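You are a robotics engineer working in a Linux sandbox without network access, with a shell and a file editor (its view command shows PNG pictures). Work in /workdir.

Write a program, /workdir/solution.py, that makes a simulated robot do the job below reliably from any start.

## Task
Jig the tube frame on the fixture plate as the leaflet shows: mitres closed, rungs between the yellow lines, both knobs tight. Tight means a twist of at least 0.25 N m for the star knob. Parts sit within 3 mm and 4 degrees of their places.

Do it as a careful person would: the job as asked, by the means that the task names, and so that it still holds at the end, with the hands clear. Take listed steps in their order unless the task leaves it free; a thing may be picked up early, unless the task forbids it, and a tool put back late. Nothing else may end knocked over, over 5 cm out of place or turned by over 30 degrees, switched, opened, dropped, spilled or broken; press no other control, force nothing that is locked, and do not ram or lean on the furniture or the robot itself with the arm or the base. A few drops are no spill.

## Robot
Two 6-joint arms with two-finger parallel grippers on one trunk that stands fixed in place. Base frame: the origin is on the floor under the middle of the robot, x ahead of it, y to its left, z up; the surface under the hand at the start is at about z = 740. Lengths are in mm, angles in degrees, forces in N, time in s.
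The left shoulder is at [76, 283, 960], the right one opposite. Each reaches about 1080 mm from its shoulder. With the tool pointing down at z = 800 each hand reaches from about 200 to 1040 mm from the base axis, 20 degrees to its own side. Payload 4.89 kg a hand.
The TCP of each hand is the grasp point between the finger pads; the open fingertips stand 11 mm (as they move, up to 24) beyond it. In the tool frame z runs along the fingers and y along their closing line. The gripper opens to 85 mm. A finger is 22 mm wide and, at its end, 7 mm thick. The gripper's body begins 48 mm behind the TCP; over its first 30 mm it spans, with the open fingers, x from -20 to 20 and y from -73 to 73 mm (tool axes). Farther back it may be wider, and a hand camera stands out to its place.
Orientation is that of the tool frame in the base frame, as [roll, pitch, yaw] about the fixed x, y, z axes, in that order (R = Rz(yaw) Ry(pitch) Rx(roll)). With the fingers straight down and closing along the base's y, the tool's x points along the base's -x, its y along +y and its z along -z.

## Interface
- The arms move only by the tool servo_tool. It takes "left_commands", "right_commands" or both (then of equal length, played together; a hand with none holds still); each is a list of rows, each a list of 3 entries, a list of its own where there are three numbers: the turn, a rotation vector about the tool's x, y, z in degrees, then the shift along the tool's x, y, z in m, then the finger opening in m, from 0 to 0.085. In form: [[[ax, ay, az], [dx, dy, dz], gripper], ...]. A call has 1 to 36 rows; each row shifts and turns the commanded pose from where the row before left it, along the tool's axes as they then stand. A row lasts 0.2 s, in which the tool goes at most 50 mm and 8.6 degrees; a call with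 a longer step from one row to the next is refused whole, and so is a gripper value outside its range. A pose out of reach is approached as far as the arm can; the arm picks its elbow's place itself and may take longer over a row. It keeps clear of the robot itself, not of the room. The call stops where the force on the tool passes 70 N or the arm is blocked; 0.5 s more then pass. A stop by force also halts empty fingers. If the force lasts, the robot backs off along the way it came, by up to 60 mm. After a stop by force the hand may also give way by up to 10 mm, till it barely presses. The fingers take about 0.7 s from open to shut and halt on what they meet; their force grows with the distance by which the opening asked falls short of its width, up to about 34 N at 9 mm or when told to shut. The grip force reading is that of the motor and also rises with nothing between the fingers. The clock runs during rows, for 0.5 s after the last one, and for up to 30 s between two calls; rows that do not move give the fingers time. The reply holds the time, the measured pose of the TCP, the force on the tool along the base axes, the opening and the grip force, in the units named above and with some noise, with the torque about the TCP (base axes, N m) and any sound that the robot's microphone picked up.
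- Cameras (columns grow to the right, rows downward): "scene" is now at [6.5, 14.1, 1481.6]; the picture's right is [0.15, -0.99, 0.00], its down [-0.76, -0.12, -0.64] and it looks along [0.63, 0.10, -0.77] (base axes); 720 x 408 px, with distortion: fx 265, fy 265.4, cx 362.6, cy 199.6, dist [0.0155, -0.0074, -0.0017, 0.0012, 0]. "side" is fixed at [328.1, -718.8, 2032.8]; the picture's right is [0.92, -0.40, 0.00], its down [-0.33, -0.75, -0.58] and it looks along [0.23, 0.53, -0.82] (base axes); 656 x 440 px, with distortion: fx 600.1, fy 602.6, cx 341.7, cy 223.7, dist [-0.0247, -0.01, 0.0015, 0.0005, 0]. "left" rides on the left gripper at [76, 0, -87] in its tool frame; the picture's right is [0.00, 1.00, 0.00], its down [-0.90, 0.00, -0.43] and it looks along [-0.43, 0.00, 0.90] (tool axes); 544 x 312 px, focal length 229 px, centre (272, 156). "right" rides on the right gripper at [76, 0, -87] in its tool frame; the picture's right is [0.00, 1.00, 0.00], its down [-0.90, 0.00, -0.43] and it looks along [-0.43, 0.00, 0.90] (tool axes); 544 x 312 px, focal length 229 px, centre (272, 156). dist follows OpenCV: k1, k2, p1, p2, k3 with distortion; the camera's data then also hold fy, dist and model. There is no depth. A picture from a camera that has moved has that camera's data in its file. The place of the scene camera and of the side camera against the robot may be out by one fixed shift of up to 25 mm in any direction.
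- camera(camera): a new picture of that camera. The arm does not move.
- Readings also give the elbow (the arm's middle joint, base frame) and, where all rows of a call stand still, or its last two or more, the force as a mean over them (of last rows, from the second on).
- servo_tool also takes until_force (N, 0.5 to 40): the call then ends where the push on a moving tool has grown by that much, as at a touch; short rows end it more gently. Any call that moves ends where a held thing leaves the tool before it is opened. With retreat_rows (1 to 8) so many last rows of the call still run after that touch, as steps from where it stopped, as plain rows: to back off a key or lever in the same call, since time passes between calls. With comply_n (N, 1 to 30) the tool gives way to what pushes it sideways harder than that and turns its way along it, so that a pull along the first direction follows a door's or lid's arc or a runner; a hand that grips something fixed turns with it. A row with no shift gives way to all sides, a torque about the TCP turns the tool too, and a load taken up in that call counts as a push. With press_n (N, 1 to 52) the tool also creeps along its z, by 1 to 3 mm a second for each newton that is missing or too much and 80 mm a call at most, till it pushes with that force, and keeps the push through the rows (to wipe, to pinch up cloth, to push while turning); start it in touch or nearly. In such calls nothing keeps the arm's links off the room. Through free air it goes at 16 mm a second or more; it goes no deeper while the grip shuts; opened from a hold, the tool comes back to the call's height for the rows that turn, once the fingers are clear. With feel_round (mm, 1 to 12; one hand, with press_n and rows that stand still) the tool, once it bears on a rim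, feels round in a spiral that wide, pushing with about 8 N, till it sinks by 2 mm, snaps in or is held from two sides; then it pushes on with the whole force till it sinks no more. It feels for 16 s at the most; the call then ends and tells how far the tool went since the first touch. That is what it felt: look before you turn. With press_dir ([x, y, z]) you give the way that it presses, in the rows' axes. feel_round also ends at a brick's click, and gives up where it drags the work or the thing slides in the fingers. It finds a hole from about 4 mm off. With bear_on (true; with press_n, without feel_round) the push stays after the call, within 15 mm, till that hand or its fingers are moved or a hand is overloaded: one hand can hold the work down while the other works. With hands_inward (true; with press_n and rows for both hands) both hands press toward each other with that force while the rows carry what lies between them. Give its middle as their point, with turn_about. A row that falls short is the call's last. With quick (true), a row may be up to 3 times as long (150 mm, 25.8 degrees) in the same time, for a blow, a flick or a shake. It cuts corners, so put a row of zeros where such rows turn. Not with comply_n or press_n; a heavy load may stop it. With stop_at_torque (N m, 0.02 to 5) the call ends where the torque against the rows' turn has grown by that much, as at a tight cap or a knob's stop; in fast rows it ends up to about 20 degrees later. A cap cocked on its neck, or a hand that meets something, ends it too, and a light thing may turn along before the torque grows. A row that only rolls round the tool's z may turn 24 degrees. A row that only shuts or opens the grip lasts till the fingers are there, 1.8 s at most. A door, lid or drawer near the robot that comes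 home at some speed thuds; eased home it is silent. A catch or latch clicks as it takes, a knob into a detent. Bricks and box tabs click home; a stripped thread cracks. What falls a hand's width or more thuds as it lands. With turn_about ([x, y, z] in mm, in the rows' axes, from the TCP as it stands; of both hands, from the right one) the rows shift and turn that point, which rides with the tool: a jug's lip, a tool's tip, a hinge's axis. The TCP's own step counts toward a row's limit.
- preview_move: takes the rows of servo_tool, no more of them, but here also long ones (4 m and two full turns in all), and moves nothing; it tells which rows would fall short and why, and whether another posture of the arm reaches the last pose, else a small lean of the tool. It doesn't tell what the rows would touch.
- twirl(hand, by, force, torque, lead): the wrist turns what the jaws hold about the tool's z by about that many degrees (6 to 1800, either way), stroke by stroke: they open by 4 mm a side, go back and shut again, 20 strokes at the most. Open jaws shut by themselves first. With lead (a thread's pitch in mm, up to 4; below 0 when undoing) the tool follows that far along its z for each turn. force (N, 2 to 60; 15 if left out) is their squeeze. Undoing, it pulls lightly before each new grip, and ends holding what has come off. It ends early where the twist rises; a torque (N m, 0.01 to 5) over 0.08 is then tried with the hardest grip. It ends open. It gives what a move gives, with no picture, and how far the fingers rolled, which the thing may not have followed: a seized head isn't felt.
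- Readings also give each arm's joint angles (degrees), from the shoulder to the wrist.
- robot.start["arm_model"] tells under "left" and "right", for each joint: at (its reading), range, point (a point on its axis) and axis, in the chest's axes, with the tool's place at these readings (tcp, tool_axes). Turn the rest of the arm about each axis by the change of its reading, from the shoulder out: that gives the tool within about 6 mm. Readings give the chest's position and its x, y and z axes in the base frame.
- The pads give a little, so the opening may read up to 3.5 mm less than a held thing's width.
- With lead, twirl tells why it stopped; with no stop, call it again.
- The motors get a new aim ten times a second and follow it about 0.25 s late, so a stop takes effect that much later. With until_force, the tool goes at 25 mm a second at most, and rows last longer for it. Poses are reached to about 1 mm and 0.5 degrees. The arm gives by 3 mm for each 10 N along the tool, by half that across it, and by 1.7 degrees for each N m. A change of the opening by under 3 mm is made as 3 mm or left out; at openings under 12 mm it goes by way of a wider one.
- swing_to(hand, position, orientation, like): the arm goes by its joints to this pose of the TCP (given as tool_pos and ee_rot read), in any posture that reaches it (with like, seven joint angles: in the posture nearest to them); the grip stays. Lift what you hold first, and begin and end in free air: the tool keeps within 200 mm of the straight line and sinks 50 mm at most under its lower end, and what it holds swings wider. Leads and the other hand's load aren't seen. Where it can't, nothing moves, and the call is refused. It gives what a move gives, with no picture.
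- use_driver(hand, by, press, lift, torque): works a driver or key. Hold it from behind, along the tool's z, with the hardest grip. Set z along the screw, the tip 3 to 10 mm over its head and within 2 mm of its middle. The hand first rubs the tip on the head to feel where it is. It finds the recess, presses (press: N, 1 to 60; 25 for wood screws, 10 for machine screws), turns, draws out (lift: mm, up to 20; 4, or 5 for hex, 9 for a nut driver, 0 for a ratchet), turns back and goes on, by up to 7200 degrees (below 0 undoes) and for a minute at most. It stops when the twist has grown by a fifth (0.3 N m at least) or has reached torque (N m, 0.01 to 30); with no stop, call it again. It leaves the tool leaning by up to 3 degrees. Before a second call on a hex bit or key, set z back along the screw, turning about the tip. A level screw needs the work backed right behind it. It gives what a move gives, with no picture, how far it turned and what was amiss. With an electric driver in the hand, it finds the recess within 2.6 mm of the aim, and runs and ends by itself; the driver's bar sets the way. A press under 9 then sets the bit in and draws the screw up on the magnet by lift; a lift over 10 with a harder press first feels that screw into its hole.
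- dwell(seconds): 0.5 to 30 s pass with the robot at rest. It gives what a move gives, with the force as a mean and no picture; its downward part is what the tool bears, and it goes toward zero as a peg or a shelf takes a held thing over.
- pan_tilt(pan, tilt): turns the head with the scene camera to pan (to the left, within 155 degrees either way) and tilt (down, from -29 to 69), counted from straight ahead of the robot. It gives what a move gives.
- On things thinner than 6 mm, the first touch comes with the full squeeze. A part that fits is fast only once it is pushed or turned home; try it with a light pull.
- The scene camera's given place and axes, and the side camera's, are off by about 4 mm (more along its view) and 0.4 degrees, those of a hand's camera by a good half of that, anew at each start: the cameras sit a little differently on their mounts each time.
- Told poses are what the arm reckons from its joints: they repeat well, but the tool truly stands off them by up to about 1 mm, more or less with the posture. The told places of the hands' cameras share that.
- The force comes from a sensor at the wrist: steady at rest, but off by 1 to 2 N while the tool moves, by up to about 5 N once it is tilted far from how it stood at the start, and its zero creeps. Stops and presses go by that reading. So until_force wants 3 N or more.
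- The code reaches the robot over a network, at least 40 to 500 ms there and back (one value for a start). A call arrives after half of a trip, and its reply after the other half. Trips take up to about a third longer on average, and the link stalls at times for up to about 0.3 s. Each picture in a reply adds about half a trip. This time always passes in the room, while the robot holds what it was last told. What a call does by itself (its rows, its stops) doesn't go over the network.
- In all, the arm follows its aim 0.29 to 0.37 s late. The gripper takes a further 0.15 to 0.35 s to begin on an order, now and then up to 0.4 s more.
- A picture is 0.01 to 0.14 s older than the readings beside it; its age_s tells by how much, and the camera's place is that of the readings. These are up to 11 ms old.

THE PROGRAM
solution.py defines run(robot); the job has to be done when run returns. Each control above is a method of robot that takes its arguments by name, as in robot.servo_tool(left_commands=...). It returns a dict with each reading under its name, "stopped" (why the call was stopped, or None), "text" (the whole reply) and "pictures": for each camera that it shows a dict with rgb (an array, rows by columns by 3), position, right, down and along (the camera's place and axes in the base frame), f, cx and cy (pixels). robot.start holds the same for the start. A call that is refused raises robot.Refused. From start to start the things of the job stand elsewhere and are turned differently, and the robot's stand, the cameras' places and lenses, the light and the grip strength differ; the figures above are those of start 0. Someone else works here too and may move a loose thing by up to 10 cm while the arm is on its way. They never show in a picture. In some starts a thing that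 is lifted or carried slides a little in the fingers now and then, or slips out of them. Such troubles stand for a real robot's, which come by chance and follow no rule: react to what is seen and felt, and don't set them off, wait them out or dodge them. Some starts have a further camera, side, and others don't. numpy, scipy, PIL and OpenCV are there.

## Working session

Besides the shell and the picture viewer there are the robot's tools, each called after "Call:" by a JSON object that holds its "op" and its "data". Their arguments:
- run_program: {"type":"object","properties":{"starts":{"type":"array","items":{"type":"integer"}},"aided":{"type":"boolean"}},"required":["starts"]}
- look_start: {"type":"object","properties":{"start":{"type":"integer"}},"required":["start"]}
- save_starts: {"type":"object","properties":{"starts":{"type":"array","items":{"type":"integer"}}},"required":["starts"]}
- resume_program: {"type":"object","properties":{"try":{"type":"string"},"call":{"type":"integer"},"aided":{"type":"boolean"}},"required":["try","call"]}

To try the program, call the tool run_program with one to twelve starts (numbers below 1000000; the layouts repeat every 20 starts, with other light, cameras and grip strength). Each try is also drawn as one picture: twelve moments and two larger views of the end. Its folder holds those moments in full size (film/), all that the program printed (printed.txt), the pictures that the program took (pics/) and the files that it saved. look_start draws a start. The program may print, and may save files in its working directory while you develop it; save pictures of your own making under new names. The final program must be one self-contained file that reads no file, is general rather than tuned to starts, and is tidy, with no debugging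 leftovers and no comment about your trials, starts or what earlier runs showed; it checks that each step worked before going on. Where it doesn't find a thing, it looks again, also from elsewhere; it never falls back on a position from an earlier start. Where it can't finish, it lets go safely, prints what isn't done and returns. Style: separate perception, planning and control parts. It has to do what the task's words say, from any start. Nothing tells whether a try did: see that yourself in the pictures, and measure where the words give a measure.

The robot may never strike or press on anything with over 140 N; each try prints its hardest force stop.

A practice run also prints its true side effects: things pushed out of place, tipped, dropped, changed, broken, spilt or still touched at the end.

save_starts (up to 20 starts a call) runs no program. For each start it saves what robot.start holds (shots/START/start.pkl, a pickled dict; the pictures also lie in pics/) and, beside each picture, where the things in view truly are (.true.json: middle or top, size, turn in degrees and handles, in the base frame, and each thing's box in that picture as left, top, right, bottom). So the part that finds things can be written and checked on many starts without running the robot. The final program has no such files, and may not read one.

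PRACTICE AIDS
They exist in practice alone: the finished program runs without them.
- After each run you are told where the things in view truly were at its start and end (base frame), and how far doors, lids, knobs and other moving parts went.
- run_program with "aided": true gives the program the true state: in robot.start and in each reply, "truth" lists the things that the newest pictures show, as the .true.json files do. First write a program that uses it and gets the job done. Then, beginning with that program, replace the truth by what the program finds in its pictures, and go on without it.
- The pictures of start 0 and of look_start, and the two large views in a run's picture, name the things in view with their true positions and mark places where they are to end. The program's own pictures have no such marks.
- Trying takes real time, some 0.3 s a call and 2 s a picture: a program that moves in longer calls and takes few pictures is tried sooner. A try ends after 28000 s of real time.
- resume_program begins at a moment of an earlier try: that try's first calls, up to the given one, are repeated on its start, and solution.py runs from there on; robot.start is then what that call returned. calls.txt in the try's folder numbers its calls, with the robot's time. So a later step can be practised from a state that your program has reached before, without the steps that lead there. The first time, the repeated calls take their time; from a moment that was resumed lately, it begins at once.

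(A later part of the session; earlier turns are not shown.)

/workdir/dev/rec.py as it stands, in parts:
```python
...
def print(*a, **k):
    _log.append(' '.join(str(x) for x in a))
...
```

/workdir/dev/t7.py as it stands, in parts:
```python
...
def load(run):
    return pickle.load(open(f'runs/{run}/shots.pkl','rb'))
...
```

View /tmp/end.png

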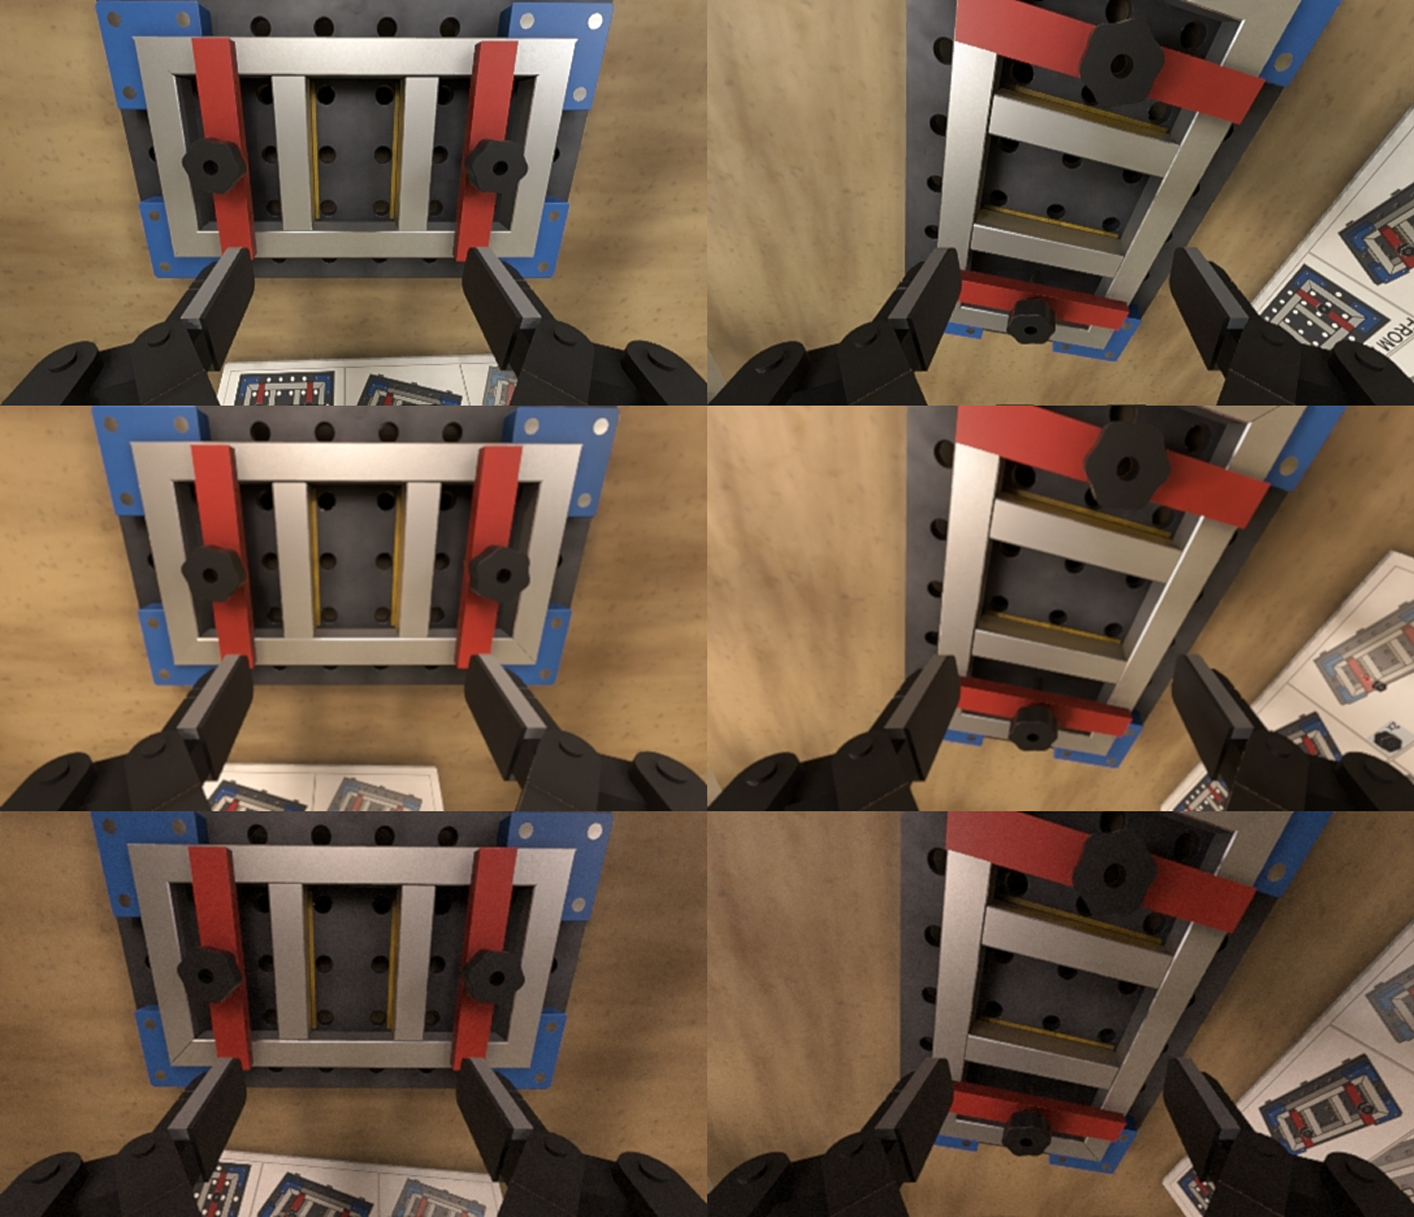

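Call:
{"op": "run_program", "data": {"starts": [241,243,244,245,250,252,255,256,257,259]}}

```text
start 241: the program ran to its end; ended at 1194 s after 423 calls; force stops 0; side effects: none; picture: runs/048_start241/film.png
truly, at the start (base frame, mm): corner stop middle [744.0, -459.0, 756.0], turned 162.0 degrees; corner stop middle [522.0, -329.0, 756.0], turned 23.0 degrees; corner stop middle [734.0, -313.0, 756.0], turned 79.0 degrees; corner stop middle [888.0, -452.0, 756.0], turned 114.0 degrees; long mitred tube middle [798.0, 305.0, 752.0], turned -1.0 degrees; short mitred tube middle [730.0, 412.0, 752.0], turned 4.0 degrees; square-cut rung middle [971.0, 405.0, 752.0], turned -4.0 degrees; red clamp bar middle [956.0, 133.0, 746.0], turned -95.0 degrees; long mitred tube middle [866.0, 355.0, 752.0], turned -2.0 degrees; short mitred tube middle [743.0, 518.0, 752.0], turned 4.0 degrees; square-cut rung middle [906.0, 491.0, 752.0], turned -29.0 degrees; red clamp bar middle [933.0, -80.0, 746.0], turned -96.0 degrees; star knob middle [964.0, -217.0, 753.0], turned -124.0 degrees; star knob middle [852.0, -220.0, 753.0], turned -69.0 degrees
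truly, at the end (base frame, mm): corner stop middle [700.0, -100.0, 766.0], turned -180.0 degrees; corner stop middle [850.0, 200.0, 766.0], turned 0.0 degrees; corner stop middle [700.0, 200.0, 766.0], turned 90.0 degrees; corner stop middle [850.0, -100.0, 766.0], turned -90.0 degrees; long mitred tube middle [851.0, 50.0, 774.0], turned 90.0 degrees; short mitred tube middle [775.0, -99.0, 774.0], turned 0.0 degrees; square-cut rung middle [775.0, 99.0, 774.0], turned -180.0 degrees; red clamp bar middle [774.0, -50.0, 793.0], turned 0.0 degrees; long mitred tube middle [699.0, 50.0, 774.0], turned -90.0 degrees; short mitred tube middle [775.0, 198.0, 774.0], turned 180.0 degrees; square-cut rung middle [775.0, -1.0, 774.0], turned 0.0 degrees; red clamp bar middle [775.0, 150.0, 793.0], turned 180.0 degrees; star knob middle [775.0, 150.0, 812.0], turned -155.0 degrees; star knob middle [775.0, -50.0, 812.0], turned -105.0 degrees
Looking again, as the grip missed.
Looking again, as the corner stop has left the fingers.
Looking again, as the corner stop has left the fingers.
Looking again, as the corner stop has left the fingers.
The frame is jigged and both knobs are tight.

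start 243: the program ran to its end; ended at 1063 s after 366 calls; force stops 0; side effects: none; picture: runs/048_start243/film.png
truly, at the start (base frame, mm): corner stop middle [641.0, -261.0, 756.0], turned -136.0 degrees; corner stop middle [543.0, -431.0, 756.0], turned -8.0 degrees; corner stop middle [780.0, -223.0, 756.0], turned -47.0 degrees; corner stop middle [750.0, -416.0, 756.0], turned 159.0 degrees; long mitred tube middle [733.0, 286.0, 752.0], turned 4.0 degrees; short mitred tube middle [692.0, 412.0, 752.0], turned 2.0 degrees; square-cut rung middle [926.0, 411.0, 752.0], turned -1.0 degrees; red clamp bar middle [935.0, 159.0, 746.0], turned 92.0 degrees; long mitred tube middle [760.0, 351.0, 752.0], turned 3.0 degrees; short mitred tube middle [649.0, 503.0, 752.0], turned 1.0 degrees; square-cut rung middle [886.0, 531.0, 752.0], turned 25.0 degrees; red clamp bar middle [940.0, -66.0, 746.0], turned -76.0 degrees; star knob middle [872.0, -202.0, 753.0], turned -84.0 degrees; star knob middle [972.0, -338.0, 753.0], turned -26.0 degrees
truly, at the end (base frame, mm): corner stop middle [850.0, -100.0, 766.0], turned -90.0 degrees; corner stop middle [850.0, 200.0, 766.0], turned 0.0 degrees; corner stop middle [700.0, 200.0, 766.0], turned 90.0 degrees; corner stop middle [700.0, -100.0, 766.0], turned -180.0 degrees; long mitred tube middle [699.0, 50.0, 774.0], turned -90.0 degrees; short mitred tube middle [775.0, -99.0, 774.0], turned 0.0 degrees; square-cut rung middle [775.0, 100.0, 774.0], turned 0.0 degrees; red clamp bar middle [774.0, -50.0, 793.0], turned 0.0 degrees; long mitred tube middle [851.0, 49.0, 774.0], turned 90.0 degrees; short mitred tube middle [775.0, 199.0, 774.0], turned 180.0 degrees; square-cut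 rung middle [775.0, 0.0, 774.0], turned 0.0 degrees; red clamp bar middle [775.0, 150.0, 793.0], turned 0.0 degrees; star knob middle [775.0, -50.0, 812.0], turned -94.0 degrees; star knob middle [775.0, 150.0, 812.0], turned -38.0 degrees
Looking again, as the grip missed.
The frame is jigged and both knobs are tight.

start 244: the program ran to its end; ended at 1061 s after 356 calls; force stops 0; side effects: none; picture: runs/048_start244/film.png
truly, at the start (base frame, mm): corner stop middle [712.0, -504.0, 756.0], turned 161.0 degrees; corner stop middle [607.0, -468.0, 756.0], turned -85.0 degrees; corner stop middle [469.0, -349.0, 756.0], turned -117.0 degrees; corner stop middle [441.0, -480.0, 756.0], turned 13.0 degrees; long mitred tube middle [767.0, 149.0, 752.0], turned 6.0 degrees; short mitred tube middle [640.0, 264.0, 752.0], turned 0.0 degrees; square-cut rung middle [851.0, 275.0, 752.0], turned 5.0 degrees; red clamp bar middle [854.0, 5.0, 746.0], turned -84.0 degrees; long mitred tube middle [795.0, 217.0, 752.0], turned -2.0 degrees; short mitred tube middle [622.0, 349.0, 752.0], turned 21.0 degrees; square-cut rung middle [889.0, 336.0, 752.0], turned 8.0 degrees; red clamp bar middle [844.0, -197.0, 746.0], turned -87.0 degrees; star knob middle [715.0, -327.0, 753.0], turned -115.0 degrees; star knob middle [841.0, -472.0, 753.0], turned 81.0 degrees
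truly, at the end (base frame, mm): corner stop middle [600.0, -250.0, 766.0], turned -180.0 degrees; corner stop middle [750.0, 50.0, 766.0], turned 0.0 degrees; corner stop middle [750.0, -250.0, 766.0], turned -90.0 degrees; corner stop middle [600.0, 50.0, 766.0], turned 90.0 degrees; long mitred tube middle [751.0, -99.0, 774.0], turned 90.0 degrees; short mitred tube middle [676.0, -249.0, 774.0], turned 0.0 degrees; square-cut rung middle [675.0, -151.0, 774.0], turned 0.0 degrees; red clamp bar middle [676.0, 0.0, 793.0], turned 0.0 degrees; long mitred tube middle [599.0, -100.0, 774.0], turned -90.0 degrees; short mitred tube middle [675.0, 49.0, 774.0], turned 180.0 degrees; square-cut rung middle [675.0, -51.0, 774.0], turned 0.0 degrees; red clamp bar middle [676.0, -200.0, 793.0], turned -180.0 degrees; star knob middle [675.0, 0.0, 812.0], turned -44.0 degrees; star knob middle [675.0, -200.0, 812.0], turned 75.0 degrees
The frame is jigged and both knobs are tight.

start 245: the program ran to its end; ended at 1119 s after 319 calls; force stops 0; side effects: none; picture: runs/048_start245/film.png
truly, at the start (base frame, mm): corner stop middle [500.0, -126.0, 756.0], turned 43.0 degrees; corner stop middle [648.0, -183.0, 756.0], turned -27.0 degrees; corner stop middle [991.0, -293.0, 756.0], turned 99.0 degrees; corner stop middle [544.0, -384.0, 756.0], turned 54.0 degrees; long mitred tube middle [797.0, 334.0, 752.0], turned 3.0 degrees; short mitred tube middle [616.0, 476.0, 752.0], turned 2.0 degrees; square-cut rung middle [797.0, 461.0, 752.0], turned -2.0 degrees; red clamp bar middle [858.0, 184.0, 746.0], turned -86.0 degrees; long mitred tube middle [632.0, 402.0, 752.0], turned 2.0 degrees; short mitred tube middle [596.0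, 552.0, 752.0], turned -9.0 degrees; square-cut rung middle [770.0, 580.0, 752.0], turned -16.0 degrees; red clamp bar middle [861.0, -55.0, 746.0], turned -104.0 degrees; star knob middle [748.0, -179.0, 753.0], turned -113.0 degrees; star knob middle [821.0, -259.0, 753.0], turned -57.0 degrees
truly, at the end (base frame, mm): corner stop middle [750.0, -50.0, 766.0], turned -90.0 degrees; corner stop middle [600.0, 250.0, 766.0], turned 90.0 degrees; corner stop middle [750.0, 250.0, 766.0], turned 0.0 degrees; corner stop middle [600.0, -50.0, 766.0], turned -180.0 degrees; long mitred tube middle [599.0, 100.0, 774.0], turned -90.0 degrees; short mitred tube middle [675.0, -49.0, 774.0], turned 0.0 degrees; square-cut rung middle [675.0, 50.0, 774.0], turned 0.0 degrees; red clamp bar middle [676.0, 0.0, 793.0], turned 0.0 degrees; long mitred tube middle [751.0, 100.0, 774.0], turned 90.0 degrees; short mitred tube middle [675.0, 249.0, 774.0], turned -180.0 degrees; square-cut rung middle [675.0, 150.0, 774.0], turned 0.0 degrees; red clamp bar middle [675.0, 200.0, 793.0], turned 180.0 degrees; star knob middle [675.0, 0.0, 812.0], turned -163.0 degrees; star knob middle [675.0, 200.0, 812.0], turned -49.0 degrees
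The frame is jigged and both knobs are tight.

start 250: the program ran to its end; ended at 986 s after 336 calls; force stops 0; side effects: none; picture: runs/048_start250/film.png
truly, at the start (base frame, mm): corner stop middle [662.0, -158.0, 756.0], turned -102.0 degrees; corner stop middle [553.0, -175.0, 756.0], turned -100.0 degrees; corner stop middle [761.0, -174.0, 756.0], turned 90.0 degrees; corner stop middle [704.0, -320.0, 756.0], turned 85.0 degrees; long mitred tube middle [786.0, 361.0, 752.0], turned 0.0 degrees; short mitred tube middle [663.0, 453.0, 752.0], turned -177.0 degrees; square-cut rung middle [888.0, 470.0, 752.0], turned -5.0 degrees; red clamp bar middle [896.0, 199.0, 746.0], turned -90.0 degrees; long mitred tube middle [765.0, 407.0, 752.0], turned 0.0 degrees; short mitred tube middle [613.0, 553.0, 752.0], turned 19.0 degrees; square-cut rung middle [895.0, 565.0, 752.0], turned 21.0 degrees; red clamp bar middle [891.0, 7.0, 746.0], turned -88.0 degrees; star knob middle [881.0, -187.0, 753.0], turned -59.0 degrees; star knob middle [964.0, -288.0, 753.0], turned -69.0 degrees
truly, at the end (base frame, mm): corner stop middle [800.0, 250.0, 766.0], turned 0.0 degrees; corner stop middle [800.0, -50.0, 766.0], turned -90.0 degrees; corner stop middle [650.0, 250.0, 766.0], turned 90.0 degrees; corner stop middle [650.0, -50.0, 766.0], turned -180.0 degrees; long mitred tube middle [801.0, 100.0, 774.0], turned 90.0 degrees; short mitred tube middle [725.0, 249.0, 774.0], turned -180.0 degrees; square-cut rung middle [725.0, 49.0, 774.0], turned 0.0 degrees; red clamp bar middle [726.0, 0.0, 793.0], turned 0.0 degrees; long mitred tube middle [649.0, 100.0, 774.0], turned -90.0 degrees; short mitred tube middle [724.0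, -49.0, 774.0], turned 0.0 degrees; square-cut rung middle [725.0, 150.0, 774.0], turned 0.0 degrees; red clamp bar middle [725.0, 200.0, 793.0], turned 0.0 degrees; star knob middle [725.0, 0.0, 812.0], turned -104.0 degrees; star knob middle [725.0, 200.0, 812.0], turned -106.0 degrees
Looking again, as the grip missed.
The frame is jigged and both knobs are tight.

start 252: the program ran to its end; ended at 1114 s after 336 calls; force stops 0; side effects: none; picture: runs/048_start252/film.png
truly, at the start (base frame, mm): corner stop middle [517.0, -178.0, 756.0], turned 160.0 degrees; corner stop middle [513.0, -431.0, 756.0], turned 175.0 degrees; corner stop middle [634.0, -310.0, 756.0], turned -4.0 degrees; corner stop middle [632.0, -431.0, 756.0], turned 12.0 degrees; long mitred tube middle [750.0, 211.0, 752.0], turned 1.0 degrees; short mitred tube middle [663.0, 316.0, 752.0], turned -9.0 degrees; square-cut rung middle [896.0, 307.0, 752.0], turned 0.0 degrees; red clamp bar middle [917.0, 11.0, 746.0], turned -91.0 degrees; long mitred tube middle [770.0, 262.0, 752.0], turned 0.0 degrees; short mitred tube middle [630.0, 381.0, 752.0], turned -2.0 degrees; square-cut rung middle [896.0, 405.0, 752.0], turned 30.0 degrees; red clamp bar middle [903.0, -195.0, 746.0], turned -99.0 degrees; star knob middle [745.0, -394.0, 753.0], turned 39.0 degrees; star knob middle [1017.0, -410.0, 753.0], turned -19.0 degrees
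truly, at the end (base frame, mm): corner stop middle [800.0, -200.0, 766.0], turned -90.0 degrees; corner stop middle [650.0, -200.0, 766.0], turned -180.0 degrees; corner stop middle [800.0, 101.0, 766.0], turned 0.0 degrees; corner stop middle [650.0, 101.0, 766.0], turned 90.0 degrees; long mitred tube middle [801.0, -50.0, 774.0], turned 90.0 degrees; short mitred tube middle [725.0, 100.0, 774.0], turned 180.0 degrees; square-cut rung middle [725.0, 0.0, 774.0], turned 0.0 degrees; red clamp bar middle [726.0, 50.0, 793.0], turned 0.0 degrees; long mitred tube middle [649.0, -50.0, 774.0], turned -90.0 degrees; short mitred tube middle [726.0, -199.0, 774.0], turned 0.0 degrees; square-cut rung middle [725.0, -100.0, 774.0], turned 0.0 degrees; red clamp bar middle [724.0, -149.0, 793.0], turned -180.0 degrees; star knob middle [725.0, -150.0, 812.0], turned 15.0 degrees; star knob middle [725.0, 50.0, 812.0], turned -47.0 degrees
The frame is jigged and both knobs are tight.

start 255: the program ran to its end; ended at 1245 s after 428 calls; force stops 0; side effects: none; picture: runs/048_start255/film.png
truly, at the start (base frame, mm): corner stop middle [724.0, -225.0, 756.0], turned 90.0 degrees; corner stop middle [527.0, -264.0, 756.0], turned -24.0 degrees; corner stop middle [997.0, -226.0, 756.0], turned 87.0 degrees; corner stop middle [744.0, -370.0, 756.0], turned -5.0 degrees; long mitred tube middle [769.0, 284.0, 752.0], turned -2.0 degrees; short mitred tube middle [700.0, 420.0, 752.0], turned -7.0 degrees; square-cut rung middle [890.0, 413.0, 752.0], turned -11.0 degrees; red clamp bar middle [1096.0, 388.0, 746.0], turned -99.0 degrees; long mitred tube middle [788.0, 348.0, 752.0], turned 4.0 degrees; short mitred tube middle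 [647.0, 504.0, 752.0], turned 17.0 degrees; square-cut rung middle [835.0, 495.0, 752.0], turned 0.0 degrees; red clamp bar middle [947.0, -67.0, 746.0], turned 71.0 degrees; star knob middle [912.0, -224.0, 753.0], turned -103.0 degrees; star knob middle [855.0, -336.0, 753.0], turned -23.0 degrees
truly, at the end (base frame, mm): corner stop middle [700.0, -100.0, 766.0], turned -180.0 degrees; corner stop middle [850.0, -100.0, 766.0], turned -90.0 degrees; corner stop middle [850.0, 200.0, 766.0], turned 0.0 degrees; corner stop middle [700.0, 200.0, 766.0], turned 90.0 degrees; long mitred tube middle [699.0, 50.0, 774.0], turned -90.0 degrees; short mitred tube middle [775.0, 198.0, 774.0], turned -180.0 degrees; square-cut rung middle [775.0, 0.0, 774.0], turned 0.0 degrees; red clamp bar middle [774.0, 151.0, 793.0], turned 0.0 degrees; long mitred tube middle [851.0, 50.0, 774.0], turned 90.0 degrees; short mitred tube middle [775.0, -99.0, 774.0], turned 0.0 degrees; square-cut rung middle [775.0, 100.0, 774.0], turned 0.0 degrees; red clamp bar middle [775.0, -50.0, 793.0], turned 0.0 degrees; star knob middle [775.0, 150.0, 812.0], turned -103.0 degrees; star knob middle [775.0, -50.0, 812.0], turned -42.0 degrees
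Looking again, as the corner stop has left the fingers.
Looking again, as the corner stop has left the fingers.
Looking again, as the rung has left the fingers.
Looking again, as the clamp bar has left the fingers.
The frame is jigged and both knobs are tight.

start 256: the program ran to its end; ended at 1067 s after 376 calls; force stops 0; side effects: none; picture: runs/048_start256/film.png
truly, at the start (base frame, mm): corner stop middle [552.0, -338.0, 756.0], turned -112.0 degrees; corner stop middle [671.0, -382.0, 756.0], turned -121.0 degrees; corner stop middle [809.0, -258.0, 756.0], turned -114.0 degrees; corner stop middle [819.0, -429.0, 756.0], turned 127.0 degrees; long mitred tube middle [808.0, 245.0, 752.0], turned 6.0 degrees; short mitred tube middle [705.0, 368.0, 752.0], turned 3.0 degrees; square-cut rung middle [946.0, 374.0, 752.0], turned -5.0 degrees; red clamp bar middle [952.0, 89.0, 746.0], turned -98.0 degrees; long mitred tube middle [803.0, 308.0, 752.0], turned -1.0 degrees; short mitred tube middle [685.0, 428.0, 752.0], turned 2.0 degrees; square-cut rung middle [888.0, 440.0, 752.0], turned 1.0 degrees; red clamp bar middle [948.0, -120.0, 746.0], turned -82.0 degrees; star knob middle [951.0, -268.0, 753.0], turned 15.0 degrees; star knob middle [1051.0, -268.0, 753.0], turned 71.0 degrees
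truly, at the end (base frame, mm): corner stop middle [850.0, 150.0, 766.0], turned 0.0 degrees; corner stop middle [700.0, 150.0, 766.0], turned 90.0 degrees; corner stop middle [850.0, -150.0, 766.0], turned -90.0 degrees; corner stop middle [700.0, -150.0, 766.0], turned -180.0 degrees; long mitred tube middle [699.0, 0.0, 774.0], turned -90.0 degrees; short mitred tube middle [775.0, -149.0, 774.0], turned 0.0 degrees; square-cut rung middle [775.0, 50.0, 774.0], turned 0.0 degrees; red clamp bar middle [774.0, 100.0, 793.0], turned 0.0 degrees; long mitred tube middle [851.0, 0.0, 774.0], turned 90.0 degrees; short mitred tube middle [775.0, 149.0, 774.0], turned 180.0 degrees; square-cut rung middle [775.0, -50.0, 774.0], turned 0.0 degrees; red clamp bar middle [775.0, -100.0, 793.0], turned -180.0 degrees; star knob middle [775.0, -100.0, 812.0], turned -34.0 degrees; star knob middle [775.0, 100.0, 812.0], turned 82.0 degrees
The frame is jigged and both knobs are tight.

start 257: the program ran to its end; ended at 999 s after 300 calls; force stops 0; side effects: none; picture: runs/048_start257/film.png
truly, at the start (base frame, mm): corner stop middle [716.0, -478.0, 756.0], turned -71.0 degrees; corner stop middle [531.0, -339.0, 756.0], turned -145.0 degrees; corner stop middle [685.0, -295.0, 756.0], turned -51.0 degrees; corner stop middle [974.0, -329.0, 756.0], turned -155.0 degrees; long mitred tube middle [733.0, 242.0, 752.0], turned -4.0 degrees; short mitred tube middle [603.0, 370.0, 752.0], turned -6.0 degrees; square-cut rung middle [845.0, 360.0, 752.0], turned -3.0 degrees; red clamp bar middle [842.0, 106.0, 746.0], turned -104.0 degrees; long mitred tube middle [684.0, 311.0, 752.0], turned 1.0 degrees; short mitred tube middle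 [626.0, 431.0, 752.0], turned 4.0 degrees; square-cut rung middle [852.0, 440.0, 752.0], turned -31.0 degrees; red clamp bar middle [844.0, -105.0, 746.0], turned -71.0 degrees; star knob middle [801.0, -266.0, 753.0], turned -113.0 degrees; star knob middle [866.0, -368.0, 753.0], turned -86.0 degrees
truly, at the end (base frame, mm): corner stop middle [750.0, -150.0, 766.0], turned -90.0 degrees; corner stop middle [600.0, -150.0, 766.0], turned -180.0 degrees; corner stop middle [600.0, 151.0, 766.0], turned 90.0 degrees; corner stop middle [750.0, 150.0, 766.0], turned 0.0 degrees; long mitred tube middle [751.0, 0.0, 774.0], turned 90.0 degrees; short mitred tube middle [675.0, 149.0, 774.0], turned -180.0 degrees; square-cut rung middle [675.0, -50.0, 774.0], turned 0.0 degrees; red clamp bar middle [675.0, 100.0, 793.0], turned -180.0 degrees; long mitred tube middle [599.0, 1.0, 774.0], turned -90.0 degrees; short mitred tube middle [675.0, -149.0, 774.0], turned 0.0 degrees; square-cut rung middle [674.0, 49.0, 774.0], turned 0.0 degrees; red clamp bar middle [675.0, -100.0, 793.0], turned 0.0 degrees; star knob middle [675.0, -100.0, 812.0], turned -154.0 degrees; star knob middle [675.0, 100.0, 812.0], turned -94.0 degrees
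The frame is jigged and both knobs are tight.

start 259: the program ran to its end; ended at 987 s after 318 calls; force stops 0; side effects: none; picture: runs/048_start259/film.png
truly, at the start (base frame, mm): corner stop middle [564.0, -326.0, 756.0], turned -63.0 degrees; corner stop middle [1009.0, -388.0, 756.0], turned -88.0 degrees; corner stop middle [932.0, -485.0, 756.0], turned 96.0 degrees; corner stop middle [725.0, -365.0, 756.0], turned 107.0 degrees; long mitred tube middle [692.0, 199.0, 752.0], turned 4.0 degrees; short mitred tube middle [690.0, 314.0, 752.0], turned 0.0 degrees; square-cut rung middle [872.0, 314.0, 752.0], turned 0.0 degrees; red clamp bar middle [898.0, 61.0, 746.0], turned -87.0 degrees; long mitred tube middle [779.0, 266.0, 752.0], turned 2.0 degrees; short mitred tube middle [695.0, 422.0, 752.0], turned -161.0 degrees; square-cut rung middle [905.0, 405.0, 752.0], turned 19.0 degrees; red clamp bar middle [891.0, -130.0, 746.0], turned -87.0 degrees; star knob middle [843.0, -290.0, 753.0], turned -66.0 degrees; star knob middle [923.0, -389.0, 753.0], turned -83.0 degrees
truly, at the end (base frame, mm): corner stop middle [650.0, 100.0, 766.0], turned 90.0 degrees; corner stop middle [800.0, 100.0, 766.0], turned 0.0 degrees; corner stop middle [800.0, -200.0, 766.0], turned -90.0 degrees; corner stop middle [650.0, -200.0, 766.0], turned -180.0 degrees; long mitred tube middle [801.0, -51.0, 774.0], turned 90.0 degrees; short mitred tube middle [725.0, 99.0, 774.0], turned 179.0 degrees; square-cut rung middle [725.0, -100.0, 774.0], turned 0.0 degrees; red clamp bar middle [724.0, 49.0, 793.0], turned 0.0 degrees; long mitred tube middle [649.0, -50.0, 774.0], turned -90.0 degrees; short mitred tube middle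 [725.0, -199.0, 774.0], turned 0.0 degrees; square-cut rung middle [724.0, -1.0, 774.0], turned 0.0 degrees; red clamp bar middle [725.0, -150.0, 793.0], turned 180.0 degrees; star knob middle [725.0, -150.0, 812.0], turned -158.0 degrees; star knob middle [725.0, 50.0, 812.0], turned -94.0 degrees
The frame is jigged and both knobs are tight.
```

```bash
cd /workdir && md5sum solution.py && cat runs/04[678]_*/printed.txt | sort | uniq -c; for k in "left the fingers" "grip missed\|met something" "Looking again"; do echo "$k: $(grep -l "$k" runs/04[678]_*/printed.txt | wc -l) starts"; done
python3 - <<'E'
import glob,json,os,cv2,numpy as np
rows=[]
for r in ('048_start243','048_start250','047_start223','046_start211'):
    fs=sorted(glob.glob(f'runs/{r}/pics/*.json'))
    P=[(f,json.load(open(f))) for f in fs if f.endswith(('left.json','right.json'))]
    z=[d['position'][2] for f,d in P]
    # the first high viewpoint after the handling has begun is the first review
    begun=next(i for i,h in enumerate(z) if h<870)
    i=next(i for i in range(begun,len(z)) if z[i]>1015)
    print(r,[os.path.basename(P[j][0]) for j in range(i-2,i+1)],np.round(z[i-2:i+1]))
    rows.append(np.hstack([cv2.imread(P[j][0][:-4]+'png') for j in (i-1,i)]))
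cv2.imwrite('/tmp/miss.png',np.vstack(rows))
E
```

```text
80d1cdf6dc8d7db85d5e820a7d31f06c  solution.py
      1 Looking again, as the clamp bar has left the fingers.
     15 Looking again, as the corner stop has left the fingers.
      2 Looking again, as the fingers met something.
      8 Looking again, as the grip missed.
      2 Looking again, as the long tube has left the fingers.
      1 Looking again, as the long tube has shifted in the fingers.
      2 Looking again, as the rung has left the fingers.
      2 Looking again, as the short tube has left the fingers.
     30 The frame is jigged and both knobs are tight.
left the fingers: 12 starts
grip missed\|met something: 10 starts
Looking again: 19 starts
048_start243 ['075_right.json', '077_right.json', '087_right.json'] [ 951.  939. 1030.]
048_start250 ['229_left.json', '231_left.json', '240_left.json'] [ 961.  935. 1031.]
047_start223 ['265_left.json', '273_left.json', '275_left.json'] [ 933.  957. 1030.]
046_start211 ['091_right.json', '093_right.json', '103_right.json'] [ 951.  940. 1029.]
```

View /tmp/miss.png

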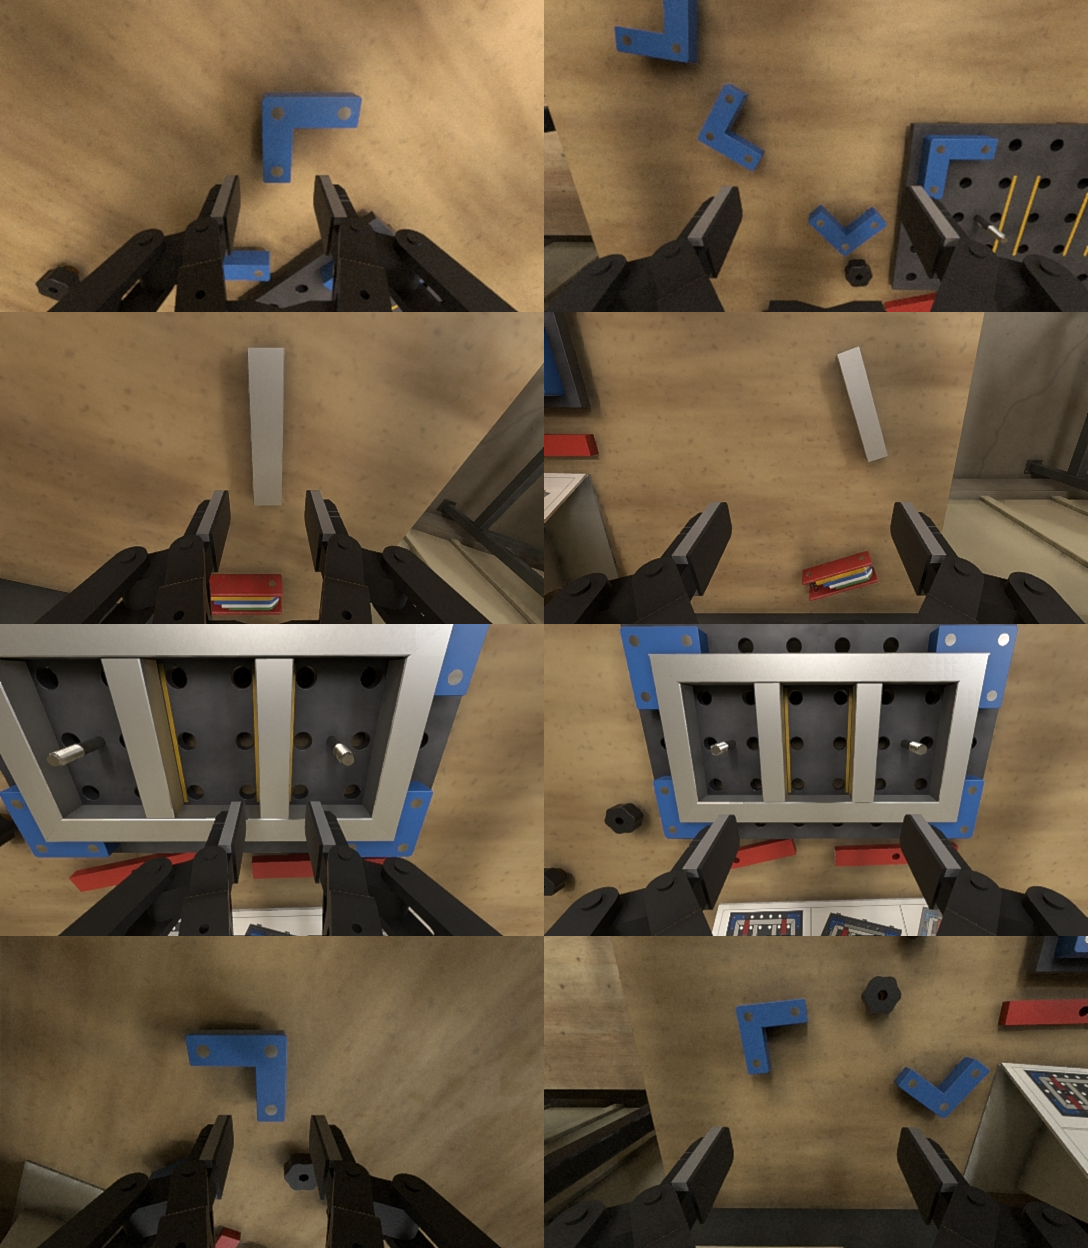

